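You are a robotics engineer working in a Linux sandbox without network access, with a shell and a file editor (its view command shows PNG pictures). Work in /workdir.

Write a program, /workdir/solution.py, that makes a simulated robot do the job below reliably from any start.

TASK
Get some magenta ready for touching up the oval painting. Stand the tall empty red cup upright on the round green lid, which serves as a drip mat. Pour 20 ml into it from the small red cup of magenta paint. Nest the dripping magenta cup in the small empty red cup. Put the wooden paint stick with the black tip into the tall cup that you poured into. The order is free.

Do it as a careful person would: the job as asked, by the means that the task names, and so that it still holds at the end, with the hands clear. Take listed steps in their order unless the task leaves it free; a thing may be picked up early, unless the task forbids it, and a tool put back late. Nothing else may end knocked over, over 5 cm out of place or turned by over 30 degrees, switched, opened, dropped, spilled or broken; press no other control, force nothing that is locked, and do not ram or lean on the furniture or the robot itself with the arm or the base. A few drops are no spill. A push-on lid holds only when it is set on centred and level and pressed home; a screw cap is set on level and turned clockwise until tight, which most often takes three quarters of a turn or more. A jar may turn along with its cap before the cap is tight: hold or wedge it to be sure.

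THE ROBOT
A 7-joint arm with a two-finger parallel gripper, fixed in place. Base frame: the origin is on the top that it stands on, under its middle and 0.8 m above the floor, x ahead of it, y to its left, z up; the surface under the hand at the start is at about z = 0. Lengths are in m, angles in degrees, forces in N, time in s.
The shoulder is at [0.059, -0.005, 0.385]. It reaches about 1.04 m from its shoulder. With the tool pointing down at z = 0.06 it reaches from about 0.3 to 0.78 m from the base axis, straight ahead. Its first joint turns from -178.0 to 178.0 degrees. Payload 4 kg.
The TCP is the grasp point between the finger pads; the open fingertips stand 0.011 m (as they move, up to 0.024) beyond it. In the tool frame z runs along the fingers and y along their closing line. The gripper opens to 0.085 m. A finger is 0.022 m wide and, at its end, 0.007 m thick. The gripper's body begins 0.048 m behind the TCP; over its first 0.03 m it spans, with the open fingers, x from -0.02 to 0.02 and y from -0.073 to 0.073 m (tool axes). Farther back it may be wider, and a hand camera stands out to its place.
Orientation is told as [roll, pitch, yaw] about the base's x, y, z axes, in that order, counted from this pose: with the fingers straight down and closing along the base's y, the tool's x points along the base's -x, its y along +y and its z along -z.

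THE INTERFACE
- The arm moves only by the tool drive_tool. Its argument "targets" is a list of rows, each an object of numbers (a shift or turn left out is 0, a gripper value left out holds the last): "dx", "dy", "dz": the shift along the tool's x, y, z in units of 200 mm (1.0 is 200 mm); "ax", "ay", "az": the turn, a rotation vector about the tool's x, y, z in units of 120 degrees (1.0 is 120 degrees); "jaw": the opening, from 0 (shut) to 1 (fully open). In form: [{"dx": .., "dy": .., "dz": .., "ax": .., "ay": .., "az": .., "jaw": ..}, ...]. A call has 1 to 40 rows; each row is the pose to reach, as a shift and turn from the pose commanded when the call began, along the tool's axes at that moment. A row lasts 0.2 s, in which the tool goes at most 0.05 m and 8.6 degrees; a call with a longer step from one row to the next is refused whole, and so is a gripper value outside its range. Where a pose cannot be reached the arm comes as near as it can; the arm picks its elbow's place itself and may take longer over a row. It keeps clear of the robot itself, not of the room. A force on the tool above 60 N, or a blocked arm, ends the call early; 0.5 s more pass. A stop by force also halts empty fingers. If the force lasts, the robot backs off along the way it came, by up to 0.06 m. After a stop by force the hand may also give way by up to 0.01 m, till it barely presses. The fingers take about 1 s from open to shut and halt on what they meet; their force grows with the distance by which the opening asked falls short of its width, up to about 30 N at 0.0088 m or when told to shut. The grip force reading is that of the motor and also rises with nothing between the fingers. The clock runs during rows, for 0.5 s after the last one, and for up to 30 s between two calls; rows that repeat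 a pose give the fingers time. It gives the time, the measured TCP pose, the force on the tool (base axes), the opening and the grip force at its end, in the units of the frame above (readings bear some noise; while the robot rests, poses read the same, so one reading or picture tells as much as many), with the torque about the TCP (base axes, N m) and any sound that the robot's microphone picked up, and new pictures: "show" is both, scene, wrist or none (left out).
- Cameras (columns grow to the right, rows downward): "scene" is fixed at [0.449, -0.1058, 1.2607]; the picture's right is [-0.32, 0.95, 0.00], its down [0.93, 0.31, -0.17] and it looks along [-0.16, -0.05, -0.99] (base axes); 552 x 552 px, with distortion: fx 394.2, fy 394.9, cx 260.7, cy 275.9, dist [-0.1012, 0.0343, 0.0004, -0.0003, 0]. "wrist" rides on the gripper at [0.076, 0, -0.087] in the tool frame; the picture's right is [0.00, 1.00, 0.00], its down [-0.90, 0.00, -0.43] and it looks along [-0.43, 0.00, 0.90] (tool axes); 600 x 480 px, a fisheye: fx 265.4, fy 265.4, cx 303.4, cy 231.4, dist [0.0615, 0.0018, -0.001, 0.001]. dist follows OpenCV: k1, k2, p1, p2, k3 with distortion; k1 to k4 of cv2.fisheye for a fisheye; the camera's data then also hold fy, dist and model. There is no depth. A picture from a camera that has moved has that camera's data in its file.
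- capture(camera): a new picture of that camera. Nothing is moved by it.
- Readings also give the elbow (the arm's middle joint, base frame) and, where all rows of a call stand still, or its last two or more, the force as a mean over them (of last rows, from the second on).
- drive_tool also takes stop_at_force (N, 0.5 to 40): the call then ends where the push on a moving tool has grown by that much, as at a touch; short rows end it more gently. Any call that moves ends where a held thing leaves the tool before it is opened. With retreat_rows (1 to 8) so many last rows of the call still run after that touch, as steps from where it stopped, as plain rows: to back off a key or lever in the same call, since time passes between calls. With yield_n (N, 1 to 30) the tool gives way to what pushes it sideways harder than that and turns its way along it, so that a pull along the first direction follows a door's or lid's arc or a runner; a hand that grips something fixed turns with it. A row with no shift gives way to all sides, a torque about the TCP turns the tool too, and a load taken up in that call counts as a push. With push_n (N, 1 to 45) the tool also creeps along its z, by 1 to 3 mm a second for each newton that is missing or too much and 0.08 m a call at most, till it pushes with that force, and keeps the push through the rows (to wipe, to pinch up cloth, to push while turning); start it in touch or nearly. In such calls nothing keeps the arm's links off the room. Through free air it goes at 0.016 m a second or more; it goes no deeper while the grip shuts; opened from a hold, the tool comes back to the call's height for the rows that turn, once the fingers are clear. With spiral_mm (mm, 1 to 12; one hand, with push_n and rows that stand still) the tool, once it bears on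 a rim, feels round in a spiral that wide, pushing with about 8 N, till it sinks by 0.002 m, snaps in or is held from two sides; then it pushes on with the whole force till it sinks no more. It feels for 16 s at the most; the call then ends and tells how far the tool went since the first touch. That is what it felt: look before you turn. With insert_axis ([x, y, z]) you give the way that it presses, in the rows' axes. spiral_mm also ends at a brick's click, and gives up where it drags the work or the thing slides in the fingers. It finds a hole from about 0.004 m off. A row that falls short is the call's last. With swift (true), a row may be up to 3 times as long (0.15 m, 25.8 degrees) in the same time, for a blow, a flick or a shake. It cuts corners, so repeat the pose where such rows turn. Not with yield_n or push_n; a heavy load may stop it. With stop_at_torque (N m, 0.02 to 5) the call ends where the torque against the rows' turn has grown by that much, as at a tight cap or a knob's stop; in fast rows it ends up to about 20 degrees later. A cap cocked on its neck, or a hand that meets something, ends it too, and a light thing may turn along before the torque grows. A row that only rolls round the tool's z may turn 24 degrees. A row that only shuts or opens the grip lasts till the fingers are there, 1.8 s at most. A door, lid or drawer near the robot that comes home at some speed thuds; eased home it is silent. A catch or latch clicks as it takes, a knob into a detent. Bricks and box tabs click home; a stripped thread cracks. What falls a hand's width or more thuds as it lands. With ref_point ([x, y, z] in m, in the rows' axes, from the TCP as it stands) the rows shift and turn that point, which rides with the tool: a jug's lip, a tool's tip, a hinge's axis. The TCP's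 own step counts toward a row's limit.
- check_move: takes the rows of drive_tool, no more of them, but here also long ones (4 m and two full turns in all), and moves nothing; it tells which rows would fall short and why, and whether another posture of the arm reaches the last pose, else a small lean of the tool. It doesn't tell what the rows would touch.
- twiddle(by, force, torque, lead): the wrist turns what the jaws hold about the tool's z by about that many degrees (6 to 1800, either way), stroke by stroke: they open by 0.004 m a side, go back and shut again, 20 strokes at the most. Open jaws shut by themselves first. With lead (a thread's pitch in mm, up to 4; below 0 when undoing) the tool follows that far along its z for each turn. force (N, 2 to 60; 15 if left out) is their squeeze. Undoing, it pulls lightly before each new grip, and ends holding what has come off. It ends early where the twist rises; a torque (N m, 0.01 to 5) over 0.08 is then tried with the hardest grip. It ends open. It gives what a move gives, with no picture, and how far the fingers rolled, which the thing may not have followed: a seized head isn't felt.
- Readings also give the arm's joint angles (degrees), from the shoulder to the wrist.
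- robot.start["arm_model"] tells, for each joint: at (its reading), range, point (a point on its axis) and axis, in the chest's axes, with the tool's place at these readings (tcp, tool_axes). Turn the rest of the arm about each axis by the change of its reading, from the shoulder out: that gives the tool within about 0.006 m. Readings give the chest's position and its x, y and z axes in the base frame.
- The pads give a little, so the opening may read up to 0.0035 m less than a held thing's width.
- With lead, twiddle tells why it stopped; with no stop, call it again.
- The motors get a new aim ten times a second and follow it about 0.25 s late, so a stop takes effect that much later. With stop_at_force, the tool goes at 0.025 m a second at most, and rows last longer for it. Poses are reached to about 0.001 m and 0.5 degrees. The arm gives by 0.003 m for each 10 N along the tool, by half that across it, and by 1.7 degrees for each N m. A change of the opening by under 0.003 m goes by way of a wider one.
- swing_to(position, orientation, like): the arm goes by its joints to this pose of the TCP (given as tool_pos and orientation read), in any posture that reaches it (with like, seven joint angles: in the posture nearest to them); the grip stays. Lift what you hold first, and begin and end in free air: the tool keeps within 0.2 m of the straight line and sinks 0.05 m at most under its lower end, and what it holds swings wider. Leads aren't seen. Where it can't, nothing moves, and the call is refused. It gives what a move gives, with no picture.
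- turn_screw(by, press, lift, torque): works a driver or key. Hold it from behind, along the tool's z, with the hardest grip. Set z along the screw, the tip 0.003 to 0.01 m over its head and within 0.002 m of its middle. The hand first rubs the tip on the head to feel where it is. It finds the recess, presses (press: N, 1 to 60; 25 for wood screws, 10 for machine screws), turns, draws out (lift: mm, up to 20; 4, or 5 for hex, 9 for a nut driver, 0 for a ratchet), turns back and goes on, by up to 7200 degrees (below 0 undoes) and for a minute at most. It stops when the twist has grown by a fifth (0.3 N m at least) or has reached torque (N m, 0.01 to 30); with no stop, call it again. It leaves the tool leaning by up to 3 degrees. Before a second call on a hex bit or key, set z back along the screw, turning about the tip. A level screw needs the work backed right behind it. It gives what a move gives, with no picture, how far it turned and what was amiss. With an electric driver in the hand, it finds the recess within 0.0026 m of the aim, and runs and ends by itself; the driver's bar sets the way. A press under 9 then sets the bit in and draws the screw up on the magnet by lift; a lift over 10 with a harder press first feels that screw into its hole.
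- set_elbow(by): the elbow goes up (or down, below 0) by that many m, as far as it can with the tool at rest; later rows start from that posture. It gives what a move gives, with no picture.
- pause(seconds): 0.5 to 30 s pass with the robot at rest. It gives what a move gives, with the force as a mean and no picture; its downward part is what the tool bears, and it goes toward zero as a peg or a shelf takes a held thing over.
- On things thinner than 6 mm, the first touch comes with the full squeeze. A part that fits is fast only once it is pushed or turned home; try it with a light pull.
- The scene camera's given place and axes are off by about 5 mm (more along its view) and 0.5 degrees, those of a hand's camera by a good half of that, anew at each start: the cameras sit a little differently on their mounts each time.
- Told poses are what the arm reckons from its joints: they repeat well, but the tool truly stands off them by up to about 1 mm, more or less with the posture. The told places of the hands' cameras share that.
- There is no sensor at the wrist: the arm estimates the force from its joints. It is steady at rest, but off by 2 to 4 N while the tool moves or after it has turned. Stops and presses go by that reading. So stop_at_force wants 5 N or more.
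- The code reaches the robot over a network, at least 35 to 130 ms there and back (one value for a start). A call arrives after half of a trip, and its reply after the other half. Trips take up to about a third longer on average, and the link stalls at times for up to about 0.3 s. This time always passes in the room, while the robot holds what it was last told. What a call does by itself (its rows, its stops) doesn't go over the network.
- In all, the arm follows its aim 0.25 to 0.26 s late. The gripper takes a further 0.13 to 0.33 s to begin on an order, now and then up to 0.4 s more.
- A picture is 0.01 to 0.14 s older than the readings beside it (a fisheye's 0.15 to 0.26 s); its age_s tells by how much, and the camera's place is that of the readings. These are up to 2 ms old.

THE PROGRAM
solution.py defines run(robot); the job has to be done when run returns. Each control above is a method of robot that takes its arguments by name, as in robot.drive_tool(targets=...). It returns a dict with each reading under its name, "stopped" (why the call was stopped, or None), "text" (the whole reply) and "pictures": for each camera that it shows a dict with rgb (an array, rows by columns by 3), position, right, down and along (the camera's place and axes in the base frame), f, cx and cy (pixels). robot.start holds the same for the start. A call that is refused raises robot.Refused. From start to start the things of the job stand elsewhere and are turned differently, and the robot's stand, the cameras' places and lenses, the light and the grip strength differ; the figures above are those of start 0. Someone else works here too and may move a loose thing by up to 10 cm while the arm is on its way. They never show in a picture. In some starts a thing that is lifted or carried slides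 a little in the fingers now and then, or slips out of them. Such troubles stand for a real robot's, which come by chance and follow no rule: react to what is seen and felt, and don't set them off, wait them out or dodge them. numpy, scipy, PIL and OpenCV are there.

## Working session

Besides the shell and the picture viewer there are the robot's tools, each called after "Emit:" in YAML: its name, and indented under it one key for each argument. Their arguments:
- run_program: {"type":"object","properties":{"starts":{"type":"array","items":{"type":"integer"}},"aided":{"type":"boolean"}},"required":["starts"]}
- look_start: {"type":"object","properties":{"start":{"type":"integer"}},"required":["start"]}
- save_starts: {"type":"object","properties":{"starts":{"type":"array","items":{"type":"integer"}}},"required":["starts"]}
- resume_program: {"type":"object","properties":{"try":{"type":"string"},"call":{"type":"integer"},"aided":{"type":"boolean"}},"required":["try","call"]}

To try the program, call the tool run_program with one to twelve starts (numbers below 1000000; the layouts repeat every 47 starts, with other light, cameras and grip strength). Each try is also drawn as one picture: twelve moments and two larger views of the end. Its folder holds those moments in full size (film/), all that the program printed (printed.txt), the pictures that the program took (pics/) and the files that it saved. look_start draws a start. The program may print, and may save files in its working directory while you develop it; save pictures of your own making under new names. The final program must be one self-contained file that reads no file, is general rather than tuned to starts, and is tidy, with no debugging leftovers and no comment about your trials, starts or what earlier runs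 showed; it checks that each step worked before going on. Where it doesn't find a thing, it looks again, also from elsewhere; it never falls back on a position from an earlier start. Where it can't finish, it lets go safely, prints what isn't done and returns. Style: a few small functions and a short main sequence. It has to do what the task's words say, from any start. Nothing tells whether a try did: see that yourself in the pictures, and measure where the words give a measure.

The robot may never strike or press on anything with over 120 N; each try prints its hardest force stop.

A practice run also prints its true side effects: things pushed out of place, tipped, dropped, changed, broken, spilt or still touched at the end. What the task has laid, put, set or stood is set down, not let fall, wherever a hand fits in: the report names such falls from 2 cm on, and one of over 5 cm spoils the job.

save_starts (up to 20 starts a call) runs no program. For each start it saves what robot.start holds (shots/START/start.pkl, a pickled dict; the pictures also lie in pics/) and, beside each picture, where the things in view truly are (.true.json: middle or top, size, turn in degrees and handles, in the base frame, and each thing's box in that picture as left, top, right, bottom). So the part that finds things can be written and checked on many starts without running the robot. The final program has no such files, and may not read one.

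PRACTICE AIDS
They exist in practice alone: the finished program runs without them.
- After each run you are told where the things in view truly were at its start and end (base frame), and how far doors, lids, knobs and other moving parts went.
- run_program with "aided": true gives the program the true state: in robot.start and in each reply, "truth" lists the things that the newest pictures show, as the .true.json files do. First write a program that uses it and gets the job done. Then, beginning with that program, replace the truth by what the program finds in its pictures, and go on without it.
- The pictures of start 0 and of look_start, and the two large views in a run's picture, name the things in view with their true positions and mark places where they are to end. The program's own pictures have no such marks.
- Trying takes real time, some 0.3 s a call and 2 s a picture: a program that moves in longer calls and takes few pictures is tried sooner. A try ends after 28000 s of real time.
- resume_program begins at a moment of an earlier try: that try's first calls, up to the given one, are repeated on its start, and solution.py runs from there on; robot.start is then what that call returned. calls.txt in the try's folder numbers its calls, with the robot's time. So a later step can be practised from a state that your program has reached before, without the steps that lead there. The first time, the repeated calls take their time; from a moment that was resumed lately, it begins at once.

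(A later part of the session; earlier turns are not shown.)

View /workdir/v/m.jpg

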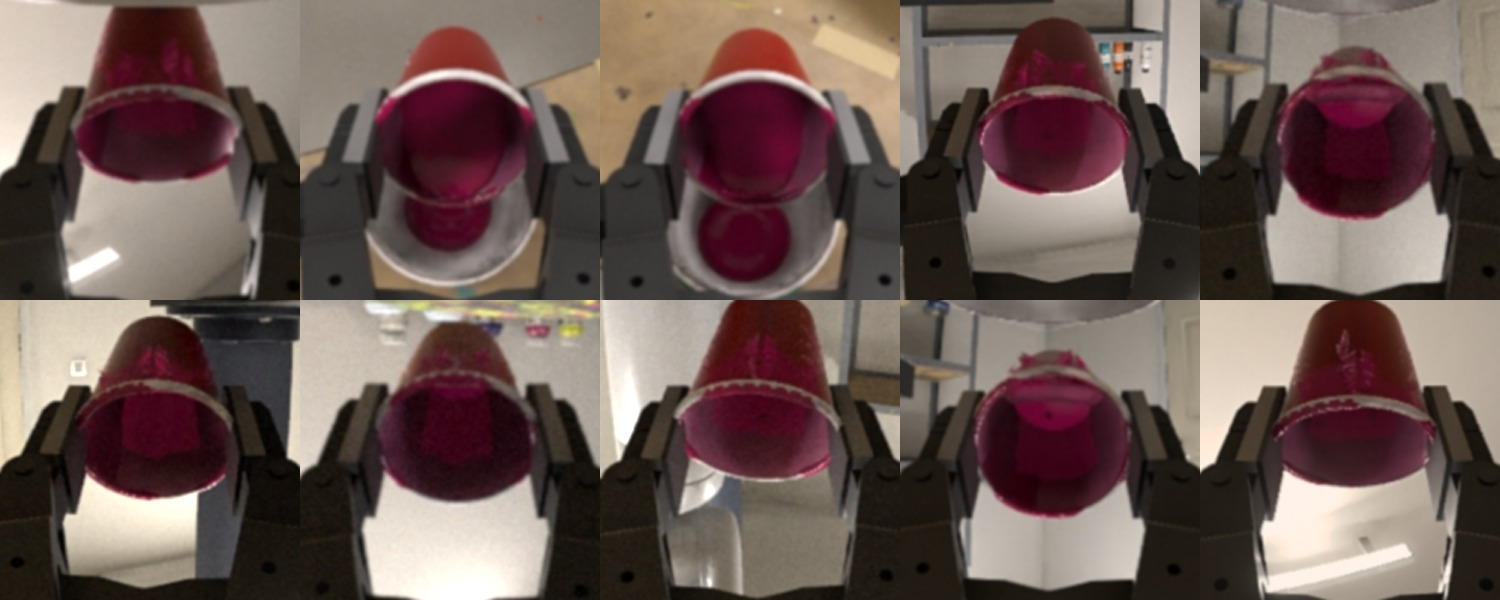

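```bash
cd /workdir && wc -l src/*.py && cat src/a_geometry.py src/b_arm.py src/c_view.py
```

```text
  121 src/a_geometry.py
  132 src/b_arm.py
  154 src/c_view.py
  164 src/d_find.py
   80 src/e_map.py
  201 src/f_bench.py
  296 src/g_skills.py
  158 src/h_job.py
 1306 total
"""Stand the tall cup on the lid, pour 20 ml of magenta into it, nest the magenta cup, add the stick.

Poses are 4x4 matrices in the base frame, lengths are in metres and angles in degrees.
"""
from collections import namedtuple
from dataclasses import dataclass

import cv2
import numpy as np
from numpy.linalg import inv, norm
from scipy import ndimage, optimize, spatial
from scipy.spatial.transform import Rotation

SHOULDER = np.array([0.06, 0.0, 0.385])
UPPER_ARM, FOREARM, HAND_LENGTH = 0.4208, 0.3143, 0.31
MAX_GAP = 0.085


class Trouble(Exception):
    """A step did not go as planned; the message says how."""


class Lost(Trouble):
    """The thing is not in the fingers."""


class Stuck(Trouble):
    """The step cannot go on from the present grip, or with the thing lying as it does."""


# ---------------------------------------------------------------- poses

def shift(x=0.0, y=0.0, z=0.0):
    x, y, z = np.broadcast_arrays(x, y, z)
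    pose = np.tile(np.eye(4), x.shape + (1, 1))
    pose[..., :3, 3] = np.stack([x, y, z], -1)
    return pose


def twist(vector):
    """The turn by a rotation vector."""
    vector = np.asarray(vector, float)
    pose = shift(np.zeros(vector.shape[:-1]))
    turns = Rotation.from_rotvec(vector.reshape(-1, 3), degrees=True)
    pose[..., :3, :3] = turns.as_matrix().reshape(vector.shape + (3,))
    return pose


def yaw(angle):
    return twist(np.multiply.outer(angle, [0, 0, 1]))


def pitch(angle):
    """Tips the z axis toward the x axis."""
    return twist(np.multiply.outer(angle, [0, 1, 0]))


def lean(angle):
    """The hand pointing down with its camera toward +x, the fingers leaning that way by angle."""
    return pitch(-np.asarray(angle)) @ np.diag([1.0, -1, -1, 1])


def place(pose):
    return pose[..., :3, 3]


def turn_of(pose):
    vectors = Rotation.from_matrix(pose[..., :3, :3].reshape(-1, 3, 3)).as_rotvec(degrees=True)
    return vectors.reshape(pose.shape[:-2] + (3,))


def apply(pose, points):
    return points @ np.swapaxes(pose[..., :3, :3], -1, -2) + place(pose)[..., None, :]


def bearing(vector):
    return np.degrees(np.arctan2(vector[..., 1], vector[..., 0]))


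def wrap(angle):
    return (angle + 180) % 360 - 180


def heading(pose):
    """Where the camera's side of the hand faces."""
    return bearing(pose[..., :3, 1]) + 90


def ring(radius, z=0.0, count=36):
    angle = np.linspace(0, 2 * np.pi, count, endpoint=False)
    x, y, z = np.broadcast_arrays(np.multiply.outer(radius, np.cos(angle)),
                                  np.multiply.outer(radius, np.sin(angle)), np.asarray(z)[..., None])
    return np.stack([x, y, z], -1)


def blend(a, b, part):
    part = np.asarray(part)[..., None]
    pose = a @ twist(part * turn_of(inv(a) @ b))
    pose[..., :3, 3] = place(a) + part * (place(b) - place(a))
    return pose


def resample(path, parts):
    """The poses at these parts (0 to 1) of a path's length."""
    marks = np.r_[0, np.cumsum(row_counts(path))]
    index = np.interp(parts * marks[-1], marks, np.arange(len(path)))
    leg = np.minimum(index.astype(int), len(path) - 2)
    return blend(path[leg], path[leg + 1], index - leg)


def densify(path, rows=0.4):
    """The path's own poses and enough between them to test it for collisions."""
    path = np.asarray(path)
    count = int(row_counts(path).sum() / rows) + 2
    return np.concatenate([path, resample(path, np.linspace(0, 1, count))])


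def row_counts(path):
    """How many rows each leg of a path takes at full speed."""
    legs = inv(path[:-1]) @ path[1:]
    return np.maximum(norm(place(legs), axis=-1) / 0.048, norm(turn_of(legs), axis=-1) / 8.3) + 1e-6


# ---------------------------------------------------------------- the arm

def arm_posture(pose):
    """Wrist and elbow for this tool pose with the elbow up, and the wrist's bend."""
    wrist = place(pose) - HAND_LENGTH * pose[..., :3, 2]
    span = norm(wrist - SHOULDER, axis=-1, keepdims=True)
    along = (wrist - SHOULDER) / span
    up = [0, 0, 1] - along[..., 2:] * along
    part = (UPPER_ARM ** 2 - FOREARM ** 2 + span ** 2) / (2 * span)
    rise = np.sqrt(np.maximum(UPPER_ARM ** 2 - part ** 2, 0))
    elbow = SHOULDER + part * along + rise * up / norm(up, axis=-1, keepdims=True)
    cosine = np.sum((wrist - elbow) * pose[..., :3, 2], -1) / norm(wrist - elbow, axis=-1)
    return wrist, elbow, np.degrees(np.arccos(np.clip(cosine, -1, 1)))


def swivel(pose):
    """How far the camera is turned from facing away from the shoulder."""
    return wrap(heading(pose) - bearing(arm_posture(pose)[0] - SHOULDER))


def joint_strain(pose):
    """0 where elbow and wrist have ample room, 1 where one of them comes to its end."""
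    wrist, _, bend = arm_posture(pose)
    span = norm(wrist - SHOULDER, axis=-1)
    return np.max([(span - 0.68) / 0.049, (0.31 - span) / 0.055, (bend - 90) / 23], axis=0).clip(min=0)


def within_reach(pose):
    """The pose, moved toward or away from the shoulder if a joint would be near its end."""
    out = (place(pose) - SHOULDER) * [1, 1, 0]
    steps = np.maximum(np.arange(-40, 40) * 0.008, min(0.18 - norm(out), 0))
    options = shift(*np.outer(out / norm(out), steps)) @ pose
    return options[np.argmin(np.maximum(joint_strain(options), 0.6) + np.abs(steps))]


def swing(start, goal, height):
    """A path round the shoulder from above the start to above the goal, nowhere lower than the height."""
    part = np.linspace(0, 1, 16)
    ends = np.array([start, goal])
    offsets = place(ends) - SHOULDER
    radius = np.interp(part, [0, 1], norm(offsets[:, :2], axis=1))
    angle = np.radians(np.interp(part, [0, 1], bearing(offsets)))
    facing = bearing(offsets) + wrap(heading(ends) - bearing(offsets))
    attitudes = yaw(-facing) @ shift(*-place(ends).T) @ ends
    z = np.maximum(np.interp(part, [0, 1], place(ends)[:, 2]), height)
    spots = shift(SHOULDER[0] + radius * np.cos(angle), SHOULDER[1] + radius * np.sin(angle), z)
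    poses = spots @ yaw(np.interp(part, [0, 1], facing)) @ blend(*attitudes, part)
    return np.array([within_reach(pose) for pose in poses])


def arc(start, goal, height):
    over = swing(start, goal, height)
    climb = np.linspace(0, 1, 6)
    return np.concatenate([blend(start, over[0], climb[:-1]), over, blend(over[-1], goal, climb[1:])])


class Arm:
    """Drives the robot along paths of tool poses."""

    def __init__(self, robot):
        self.robot = robot
        self.note(robot.start)

    def note(self, reply):
        self.reply = reply
        self.gap = reply["finger_gap"]
        self.pose = shift(*reply["tool_pos"])
        turn = Rotation.from_euler("xyz", reply["orientation"], degrees=True)
        self.pose[:3, :3] = turn.as_matrix() @ np.diag([-1, 1, -1])

    def rows(self, path):
        steps = inv(self.pose) @ path
        turns = turn_of(steps)
        for before, turn in zip(turns, turns[1:]):
            if norm(turn - before) > 180:
                turn *= 1 - 360 / norm(turn)  # goes on past half a turn instead of jumping back
        values = np.c_[place(steps) / 0.2, turns / 120]
        return [dict(zip(("dx", "dy", "dz", "ax", "ay", "az"), row)) for row in values.tolist()]

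    def can_follow(self, path):
        path = np.array([self.pose, *path])
        count = int(np.clip(row_counts(path).sum() / 1.5, 2, 40))
        try:
            reply = self.robot.check_move(targets=self.rows(resample(path, np.linspace(0, 1, count + 1)[1:])))
        except self.robot.Refused:
            return False
        return "fall short" not in reply["text"]

    def follow(self, path, speed=1.0, **options):
        """Moves through the poses, easing in and out; says whether a force limit ended the move."""
        path = np.array([self.pose, *path])
        length = row_counts(path).sum()
        legs = int(np.ceil(length / min(28 * speed, 19)))
        count = int(np.ceil(length / legs / speed / 0.8)) + 1
        pace = np.minimum(np.minimum(np.arange(1, count + 1), np.arange(count, 0, -1)), count / 5)
        parts = np.r_[np.cumsum(pace) / pace.sum(), 1]
        for leg in range(legs):
            poses = resample(path, (leg + parts) / legs)
            self.note(self.robot.drive_tool(targets=self.rows(poses), **options))
            stopped = self.reply["stopped"]
            if stopped and "stop_at_force" in options and "as was asked" in stopped:
                return True
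            if stopped and "left the tool" in stopped:
                raise Lost(stopped)
            error = inv(self.pose) @ poses[-1]
            if stopped or norm(place(error)) > 0.006 or norm(turn_of(error)) > 3:
                raise Trouble(stopped or "the arm fell short of its aim")
        return False

    def set_gap(self, gap):
        self.note(self.robot.drive_tool(targets=[{"jaw": min(gap / MAX_GAP, 1.0)}]))
        self.pause(1.0)

    def pause(self, seconds):
        self.note(self.robot.pause(seconds=seconds))

    def is_wound(self):
        _, shoulder, upper_arm, *_ = self.reply["joint angles"]
        return shoulder < 0 or abs(upper_arm) > 35

    def unwind(self):
        """Brings the empty hand, camera outward, into the posture that leaves the joints most room."""
        here = bearing(place(self.pose) - SHOULDER)
        for angle in np.clip([here, here + 30, here - 30, 0], -80, 80).tolist():
            position = place(shift(*SHOULDER[:2]) @ yaw(angle) @ shift(0.46, 0, 0.37))
            try:
                return self.note(self.robot.swing_to(position=position.tolist(), orientation=[0, 0, wrap(angle + 180)],
                                                     like=[angle, 22, 0, 85, 0, 73, 0]))
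            except self.robot.Refused:
                continue


# ---------------------------------------------------------------- pictures

TABLE, WOOD, RED, MAGENTA, GREEN, PALE, WHITE, BLACK, SEEN = (1 << bit for bit in range(9))
PAPER_RGB = np.array([168, 138, 101], np.float32)
ZOOM = 2


def hand_shape(gap):
    """Spheres (x, y, z, radius) in the tool frame that cover the hand at this opening."""
    tip = np.interp(gap, [0, 0.03, 0.06, MAX_GAP], [0.024, 0.0235, 0.019, 0.011])
    side = gap / 2
    half = [(x, side + 0.004, tip - back, 0.005) for x in (-0.006, 0.006) for back in (0.005, 0.013, 0.021)]
    half += [(0, side + 0.006, tip - 0.033, 0.012), (0, side + 0.014, tip - 0.052, 0.018),
             (0, side / 2 + 0.034, -0.068, 0.02), (0, side / 2 + 0.012, -0.066, 0.023),
             (0, 0.03, -0.085, 0.028), (0.06, 0.026, -0.151, 0.024)]
    middle = [(0, 0, -0.075, 0.027), (-0.042, 0, -0.1, 0.022), (0.08, 0, -0.1, 0.021), (0.05, 0, -0.115, 0.02)]
    middle += [(0, 0, z, 0.04) for z in (-0.115, -0.15, -0.19, -0.23)] + [(0, 0, -0.275, 0.05), (0, 0, -0.31, 0.055)]
    return np.array(half + [(x, -y, z, radius) for x, y, z, radius in half] + middle)


def balanced(rgb, paper):
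    """The picture with its colours scaled so that the table paper is PAPER_RGB, and the paper's own colour."""
    rgb = cv2.GaussianBlur(rgb.astype(np.float32), (0, 0), 0.7)
    hue, saturation, value = cv2.split(cv2.cvtColor(rgb, cv2.COLOR_RGB2HSV))
    brown = (hue > 15) & (hue < 50) & (saturation > 0.25) & (saturation < 0.65) & (value > 70)
    if brown.mean() > 0.03:
        paper = np.median(rgb[brown], axis=0)
    overexposed = rgb[..., 0] > 250
    rgb *= PAPER_RGB / paper
    rgb[overexposed, 0] = np.maximum(rgb[overexposed, 0], 1.1 * rgb[overexposed, 1])
    return rgb, paper


def colour_classes(rgb, strip_width):
    hue, saturation, value = cv2.split(cv2.cvtColor(rgb, cv2.COLOR_RGB2HSV))

    def tinted(middle, spread, weakest, strongest, darkest):
        return ((np.abs(wrap(hue - middle)) < spread) & (saturation > weakest)
                & (saturation <= strongest) & (value > darkest))

    table = tinted(34, 13, 0.26, 0.62, 40).astype(np.uint8)
    blue = rgb[..., 2].clip(max=255).astype(np.uint8)
    bright_strip = blue > 1.3 * cv2.morphologyEx(blue, cv2.MORPH_OPEN, np.ones((strip_width,) * 2, np.uint8))
    classes = {TABLE: cv2.erode(table, np.ones((5, 5), np.uint8)),
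               WOOD: tinted(34, 14, 0.15, 0.28, 130) | (tinted(36, 18, 0.12, 0.36, 150) & bright_strip),
               RED: tinted(6, 13, 0.58, 1, 25),
               MAGENTA: tinted(330, 21, 0.2, 1, 45),
               GREEN: tinted(145, 30, 0.22, 1, 30),
               PALE: (saturation <= 0.2) & (value > 42),
               WHITE: (saturation <= 0.2) & (value > 110),
               BLACK: (value < 80) & (saturation < 0.35)}
    return sum(mask.astype(np.uint16) * np.uint16(bit) for bit, mask in classes.items())


class View:
    """A picture of the wrist camera, its pixels sorted into colour classes."""

    def __init__(self, picture, hand, gap, paper, mount):
        self.hand = hand
        self.lens = {key: picture[key] for key in ("f", "fy", "cx", "cy", "dist")}
        self.pose = shift(*picture["position"])
        self.pose[:3, :3] = np.transpose([picture[axis] for axis in ("right", "down", "along")])
        self.pose = self.pose @ mount
        self.rgb, self.paper = balanced(picture["rgb"], paper)
        strip_width = int(ZOOM * self.lens["f"] * 0.026 / max(place(self.pose)[2], 0.1))
        self.classes = colour_classes(cv2.resize(self.rgb, None, fx=ZOOM, fy=ZOOM), strip_width)
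        seen = self.free_pixels(hand, gap)
        self.classes = np.where(seen, self.classes | SEEN, 0).astype(np.uint16)

    def free_pixels(self, hand, gap):
        """The part of the picture that shows neither the hand nor the lens's dark border."""
        free = np.zeros(self.classes.shape, np.uint8)
        scale = 1.15 * ZOOM * self.lens["f"]
        cv2.circle(free, (int(ZOOM * self.lens["cx"]), int(ZOOM * self.lens["cy"])), int(scale), 1, -1)
        spheres = hand_shape(gap)
        spheres = spheres[spheres[:, 2] > -0.09]
        centres = apply(hand, spheres[:, :3])
        sizes = scale * np.arcsin(spheres[:, 3] / norm(centres - place(self.pose), axis=1))
        for centre, size in zip(ZOOM * self.pixels(centres), sizes):
            cv2.circle(free, tuple(centre.astype(int).tolist()), int(size), 0, -1)
        side = np.array([(x, 0.47 * gap, z) for x, z in ((0.011, 0.024), (-0.011, 0.024), (-0.011, -0.02))])
        slot = apply(hand, np.r_[side, side[::-1] * [1, -1, 1]])
        cv2.fillPoly(free, [(ZOOM * self.pixels(slot)).astype(np.int32)], 1)
        free[[0, -1]] = free[:, [0, -1]] = 0
        return free > 0

    def pixels(self, points):
        x, y, z = np.moveaxis((points - place(self.pose)) @ self.pose[:3, :3], -1, 0)
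        off_axis = np.hypot(x, y) + 1e-9
        angle = np.arctan2(off_axis, z)
        bent = np.polyval([*self.lens["dist"][3::-1], 1], np.minimum(angle, 1.5) ** 2) * angle / off_axis
        return np.stack([self.lens["f"] * x * bent + self.lens["cx"], self.lens["fy"] * y * bent + self.lens["cy"]], -1)

    def hide(self, points):
        """Leaves out the part of the picture that a body with these points covers."""
        hull = cv2.convexHull((ZOOM * self.pixels(points)).astype(np.int32))
        cv2.fillConvexPoly(self.classes, hull, 0)
        cv2.polylines(self.classes, [hull], True, 0, 6 * ZOOM)

    def classes_at(self, points):
        index = np.clip((self.pixels(points) + 0.5) * ZOOM, 0, np.array(self.classes.shape[::-1]) - 1).astype(int)
        return self.classes[index[..., 1], index[..., 0]]

    def colours_at(self, points):
        """The colours at a two-dimensional array of points."""
        return cv2.remap(self.rgb, self.pixels(points).astype(np.float32), None, cv2.INTER_LINEAR)


def table_grid(step, z=0.0):
    """Points all over the part of the room that the arm can reach."""
    x, y = np.meshgrid(np.arange(-0.3, 1.2, step), np.arange(-1.0, 1.0, step), indexing="ij")
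    return np.stack([x, y, np.full_like(x, z)], -1)


def paper_marks(views):
    """Pairs of views, each with the places where both of them put the same marks on the table paper."""
    grid = table_grid(0.002)
    maps = []
    for view in views:
        grey = view.colours_at(grid).mean(axis=-1)
        detail = cv2.GaussianBlur(grey, (0, 0), 0.8) - cv2.GaussianBlur(grey, (0, 0), 5)
        paper = cv2.blur((view.classes_at(grid) & TABLE > 0).astype(np.float32), (15, 15)) > 0.85
        maps.append((view, np.clip(128 + 4 * detail, 0, 255).astype(np.uint8), paper))
    for index, (first, image, paper) in enumerate(maps):
        for second, other, other_paper in maps[:index]:
            corners = cv2.goodFeaturesToTrack(image, 40, 0.05, 12, mask=(paper & other_paper).astype(np.uint8))
            if corners is None:
                continue
            there, found, misfit = cv2.calcOpticalFlowPyrLK(image, other, corners, None, winSize=(15, 15), maxLevel=1)
            good = (found[:, 0] > 0) & (misfit[:, 0] < 12) & (norm(there - corners, axis=-1)[:, 0] < 8)
            yield [(view, grid[0, 0] + 0.002 * spots[good, 0] @ [[0, 1, 0], [1, 0, 0]])
                   for view, spots in ((first, corners), (second, there))]


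def mount_error(views):
    """How the camera truly sits against its told pose, found by making the views agree on the table."""
    pairs = [[(view.pose, apply(inv(view.pose), marks)) for view, marks in pair] for pair in paper_marks(views)]

    def correction(values):
        return shift(*0.003 * values[:3]) @ twist(0.3 * values[3:])

    def on_table(camera, sights):
        rays = sights @ camera[:3, :3].T
        return place(camera)[:2] - rays[:, :2] * place(camera)[2] / rays[:, 2:]

    def misfits(values):
        fix = correction(values)
        gaps = [on_table(a @ fix, a_sights) - on_table(b @ fix, b_sights) for (a, a_sights), (b, b_sights) in pairs]
        return np.concatenate([values / 2, *(gap.ravel() / 0.001 for gap in gaps)])

    rough = optimize.least_squares(misfits, np.zeros(6), loss="soft_l1").x
    return correction(optimize.least_squares(misfits, rough, loss="cauchy").x)
```

```bash
cd /workdir && cat src/d_find.py src/e_map.py
```

```text
# ---------------------------------------------------------------- finding things

Patch = namedtuple("Patch", "points classes wanted enough")

PAINTING_AXES = np.array([0.1935, 0.125])
STICK_TIP, STICK_END = 0.012, -0.138
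EDGE_STEPS = (0.001, 0.002, 0.0035)


@dataclass(eq=False)
class Thing:
    """A thing's frame is at its foot; the stick's lies in the black tip, with x pointing out of that end."""
    name: str
    radius: float
    height: float
    body: np.ndarray
    signs: list  # what shows it whichever way it is turned
    outline: list
    flank: tuple = ()  # what shows only from the side
    angles: range = range(1)
    open_gap: float = 0.0
    hold_gap: float = 0.0
    sag: float = 0.0  # how far it may sink in the fingers when it is lifted
    marks: np.ndarray = None  # lines of points across a pattern on it that shows while it is held
    firmness: float = 0.0  # how unlikely it is to turn a little in the fingers
    axis: tuple = (0, 0, 1)


def edge_patches(outline, classes, inside=True):
    """The classes are seen on one side of outline(margin) and not on the other."""
    return [Patch(np.concatenate([outline(side * step) for step in EDGE_STEPS]), classes, (side < 0) == inside, 1)
            for side in (-1, 1)]


def red_cup(name, radius, foot, height, rim, signs, **grasp):
    """The signs are rings on the cup's mouth: (share of its radius, classes, share of the ring that shows them)."""
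    body = ring(np.r_[foot / 2, np.linspace(foot, radius, 5)], np.r_[0, np.linspace(0, height, 5)], 16).reshape(-1, 3)
    signs = [Patch(ring(share * radius, height, 9), classes, True, enough) for share, classes, enough in signs]
    glare = 0.0017 if rim == PALE else 0.0003  # a white rim looks this much wider than it is
    outline = edge_patches(lambda margin: ring(radius + glare + margin, height), rim)
    flank = (Patch(ring(0.8 * foot, 0.2 * height, 5), RED, True, 0.04),)
    return Thing(name, radius, height, body, signs, outline, flank, **grasp)


def stick_outline(margin):
    half = 0.009 + margin
    sides = [(x, y, 0.002) for x in np.linspace(STICK_END + 0.012, 0, 14) for y in (-half, half)]
    ends = [(x, y, 0.002) for x in (STICK_END - margin, STICK_TIP + margin) for y in (-0.002, 0, 0.002)]
    return np.array(sides + ends)


def painting_outline(margin, z=0.064, count=60):
    return ring(1.0, z, count) * [*(PAINTING_AXES + margin), 1]


TALL = red_cup("tall cup", 0.036, 0.024, 0.085, PALE, [(0.4, PALE | MAGENTA | WOOD, 0.8), (0.8, WHITE | WOOD, 0.6)],
               open_gap=0.082, hold_gap=0.0645, sag=0.018)
SPARE = red_cup("small empty cup", 0.024, 0.016, 0.048, PALE, [(0.4, PALE, 0.8)], open_gap=0.064, hold_gap=0.0415)
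PAINT = red_cup("magenta cup", 0.024, 0.016, 0.048, PALE | MAGENTA, [(0.4, MAGENTA, 0.8)],
                open_gap=0.064, hold_gap=0.0405, firmness=0.008, marks=ring(np.arange(0.019, 0.0281, 0.0005), 0.048, 60))
LID = Thing("green lid", 0.0445, 0.01, ring(np.linspace(0.01, 0.0445, 4), 0.01, 24).reshape(-1, 3),
            signs=[Patch(ring(radius, 0.01, 5), GREEN, True, 0.9) for radius in (0.015, 0.033)],
            outline=edge_patches(lambda margin: ring(0.0445 + 1.5 * margin, 0.01), GREEN))
STICK = Thing("paint stick", 0.009, 0.002, stick_outline(0),
              signs=[Patch(ring(0.003, 0.002, 4), BLACK, True, 0.5),
                     Patch(ring(0.022, 0.002, 8), TABLE | WOOD, True, 0.6)],
              outline=[Patch(place(shift(np.linspace(STICK_END + 0.01, -0.04, 7), 0, 0.002)), WOOD, True, 0.9),
                       *edge_patches(stick_outline, WOOD | BLACK | PALE)],
              angles=range(0, 360, 5), open_gap=0.032, hold_gap=0.0166, axis=(1, 0, 0),
              marks=place(shift(np.arange(-0.03, 0.008, 0.001)[:, None], np.linspace(-0.006, 0.006, 13), 0.002)))
PAINTING = Thing("painting", 0.125, 0.066,
                 np.concatenate([painting_outline(0, 0.06, 240)]
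                                + [painting_outline(-inset, 0.066, 240) for inset in np.arange(0, 0.125, 0.006)]),
                 signs=[Patch(ring(radius, 0.066, 8), TABLE | WOOD | PALE, False, 0.7) for radius in (0.05, 0.1)],
                 outline=edge_patches(lambda margin: painting_outline(2.5 * margin), TABLE | WOOD, inside=False),
                 angles=range(0, 180, 10))


def over_painting(points, painting, margin=0.0):
    local = (points[..., :2] - place(painting)[:2]) @ painting[:2, :2]
    return norm(local / (PAINTING_AXES + margin), axis=-1) < 1


def agreement(views, patches, poses, painting=None, floor=0.0):
    """How well (0 to 1) the views, the steep ones most, bear out a thing at each pose."""
    scores = np.ones(len(poses))
    for patch in patches:
        alive = np.flatnonzero(scores > floor)
        points = apply(poses[alive], patch.points)
        seen_share, right_share = np.full(len(alive), 0.001 * len(views)), 0
        for view in views:
            camera = place(view.pose)
            classes = view.classes_at(points)
            seen = classes & SEEN > 0
            if painting is not None:
                part = (camera[2] - PAINTING.height) / (camera[2] - points[..., 2:])
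                seen &= (part[..., 0] > 1) | ~over_painting(camera + part * (points - camera), painting, 0.003)
            sight = camera - place(poses)[alive]
            weight = (sight[:, 2] / norm(sight, axis=1)) ** 4
            seen_share += weight * seen.mean(axis=1)
            right_share += weight * (seen & ((classes & patch.classes > 0) == patch.wanted)).mean(axis=1)
        scores[alive] *= np.minimum(right_share / seen_share / patch.enough, 1)
    return scores


def best_near(score, pose, spread):
    """The pose near this one that scores best, and its score; spread is the doubt in its shift and turn."""
    random = np.random.default_rng(0)
    mean, scatter = np.zeros(6), np.diag(np.square(spread))
    for _ in range(8):
        trials = random.multivariate_normal(mean, scatter, 15 * np.count_nonzero(spread) ** 2)
        best = trials[np.argsort(score(pose @ shift(*trials.T[:3]) @ twist(trials[:, 3:])))[-len(trials) // 7:]]
        mean, scatter = best.mean(axis=0), 0.15 * scatter + np.cov(best.T)
    pose = pose @ shift(*mean[:3]) @ twist(mean[3:])
    return pose, score(pose[None])[0]


def refine(views, patches, pose, spread, painting=None):
    return best_near(lambda poses: agreement(views, patches, poses, painting), pose, spread)


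def search(views, thing, spots, painting=None, more_signs=()):
    """The best pose for a thing at about one of the spots, and its score."""
    signs = [*more_signs, *thing.signs]
    poses = shift(*spots.T)
    poses = poses[agreement(views, signs, poses, painting, floor=0.4) > 0.4]
    poses = (poses[:, None] @ yaw(list(thing.angles))).reshape(-1, 4, 4)
    scores = agreement(views, signs + thing.outline, poses, painting, floor=0.15)
    spread = [0.004, 0.004, 0, 0, 0, 3 * (len(thing.angles) > 1)]
    fits = [(None, 0.0)]
    while len(fits) < 4 and len(poses) and scores.max() > 0.4 * fits[-1][1]:
        best = poses[scores.argmax()]
        fits.append(refine(views, signs + thing.outline, best, spread, painting))
        scores[norm(place(poses) - place(best), axis=1) < 0.04] = 0
    return max(fits, key=lambda fit: fit[1])


def pattern(view, thing, poses):
    """How the brightness changes along the marks of a thing at each pose, as unit vectors."""
    points = apply(poses, thing.marks.reshape(-1, 3))
    green = np.log(view.colours_at(points)[..., 1] + 20).reshape(-1, *thing.marks.shape[:2])
    changes = np.diff(green, axis=1)
    changes = (changes / np.sqrt(np.square(changes).sum(axis=1, keepdims=True) + 0.02)).reshape(len(poses), -1)
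    return changes / norm(changes, axis=1, keepdims=True).clip(min=2)


def track(view, thing, known, grip):
    """The grip with which a held thing's pattern best matches the known one, and how well (0 to 1)."""
    def likeness(hands):
        return pattern(view, thing, hands @ inv(grip)) @ known

    def likeness_unturned(hands):
        return likeness(hands) - thing.firmness * norm(turn_of(inv(hand) @ hands), axis=1) ** 2

    hand, play = view.hand, [0.001, 0.001, 0.001, 1, 1, 1]
    steady = best_near(likeness_unturned, hand, play)
    slides = shift(*np.outer(np.arange(-0.016, 0.0161, 0.002), thing.axis @ grip[:3, :3]).T)
    slips = (pitch(np.arange(-32, 33, 2))[:, None] @ slides).reshape(-1, 4, 4)
    slipped = np.concatenate([hand @ shift(y=side) @ slips for side in (-0.0012, 0, 0.0012)])
    moved = best_near(likeness, slipped[likeness(slipped).argmax()], play)
    fitted, score = moved if moved[1] > steady[1] + 0.08 else steady
    return grip @ inv(fitted) @ hand, score


# ---------------------------------------------------------------- free space

class Clutter:
    """Whatever stands on the table, as the cells that no view has seen the table paper through."""

    CELL = 0.01

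    def __init__(self, views):
        self.cells = table_grid(self.CELL)[:, :, None] + np.outer(np.arange(0.005, 0.27, self.CELL), [0, 0, 1])
        self.solid = np.ones(self.cells.shape[:3], bool)
        paper = sum(view.classes_at(self.cells[:, :, 0]) & TABLE for view in views) >= 2
        parts, _ = ndimage.label(ndimage.binary_opening(paper))
        main = parts == np.bincount(parts[parts > 0]).argmax()
        self.table = cv2.fillConvexPoly(np.zeros(main.shape, np.uint8), cv2.convexHull(np.argwhere(main.T)), 1) > 0
        self.solid &= ndimage.binary_dilation(self.table, iterations=5)[..., None]
        for view in views:
            self.carve(view)

    def carve(self, view):
        self.solid[self.solid] = view.classes_at(self.cells[self.solid]) & TABLE == 0

    def on_table(self, points):
        index = np.round((points[..., :2] - self.cells[0, 0, 0, :2]) / self.CELL).astype(int)
        return ndimage.binary_dilation(self.table, iterations=3)[tuple(np.clip(index, 0, np.array(self.table.shape) - 1).T)]

    def erase(self, is_known):
        self.solid[self.solid] = ~is_known(self.cells[self.solid])

    def surface(self):
        """The outer cells of what rises from the table, with all that may jut out from the tall pieces."""
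        rising = np.logical_and.accumulate(self.solid, axis=2) & ndimage.binary_erosion(self.table, iterations=2)[..., None]
        rising = ndimage.binary_opening(rising, np.ones((2, 2, 1)))
        near_tall = ndimage.distance_transform_edt(~rising[..., 12]) <= 6
        kept = ndimage.binary_dilation(rising, iterations=2, mask=self.solid) | (self.solid & near_tall[..., None])
        return self.cells[kept & ~ndimage.binary_erosion(kept)]


def over_stand(points):
    return (np.abs(points[..., :2] - [0.015, 0.044]) < [0.125, 0.194]).all(axis=-1)


def stand_points():
    """The robot's plate, the camera's pole and the arm's column."""
    plate = np.mgrid[-0.09:0.12:22j, -0.13:0.218:36j, 0.02:0.1:5j].reshape(3, -1).T
    pole = ring(0.03, np.arange(0.1, 1.0, 0.015), 12) + [-0.052, 0.17, 0]
    column = ring(0.05, np.arange(0.1, 0.44, 0.015), 16) + SHOULDER * [1, 1, 0]
    return np.concatenate([plate, pole.reshape(-1, 3), column.reshape(-1, 3)])


class Room:
    """Tells how much room the hand, the forearm and a held thing have along a path."""

    def __init__(self, points):
        self.tree = spatial.cKDTree(points)

    def around(self, points, ample):
        return self.tree.query(points, distance_upper_bound=ample)[0].clip(max=ample)

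    def hand_gaps(self, path, gap, ample):
        """The least distance to an obstacle, up to ample, for each part of the hand and the forearm."""
        poses = densify(path)
        spheres = hand_shape(gap)
        centres = apply(poses, spheres[:, :3])
        table = np.where(spheres[:, 3] > 0.012, centres[..., 2], 1)
        wrist, elbow, _ = arm_posture(poses)
        forearm = self.around(np.linspace(wrist, elbow, 6, axis=1)[:, 1:], ample + 0.055) - 0.055
        hand = np.minimum(self.around(centres, ample + 0.055), table) - spheres[:, 3]
        return np.c_[hand, forearm].min(axis=0).clip(max=ample)

    def load_gap(self, path, load, ample):
        """The same for a held thing, given as points in the tool frame."""
        return self.around(apply(densify(path), load), ample).min()


def strain(path):
    """0 where all joints have ample room along the whole path, 1 where one of them comes to its end."""
    poses = densify(path)
    return max(joint_strain(poses).max(), (np.abs(swivel(poses)).max() - 60) / 105)
```

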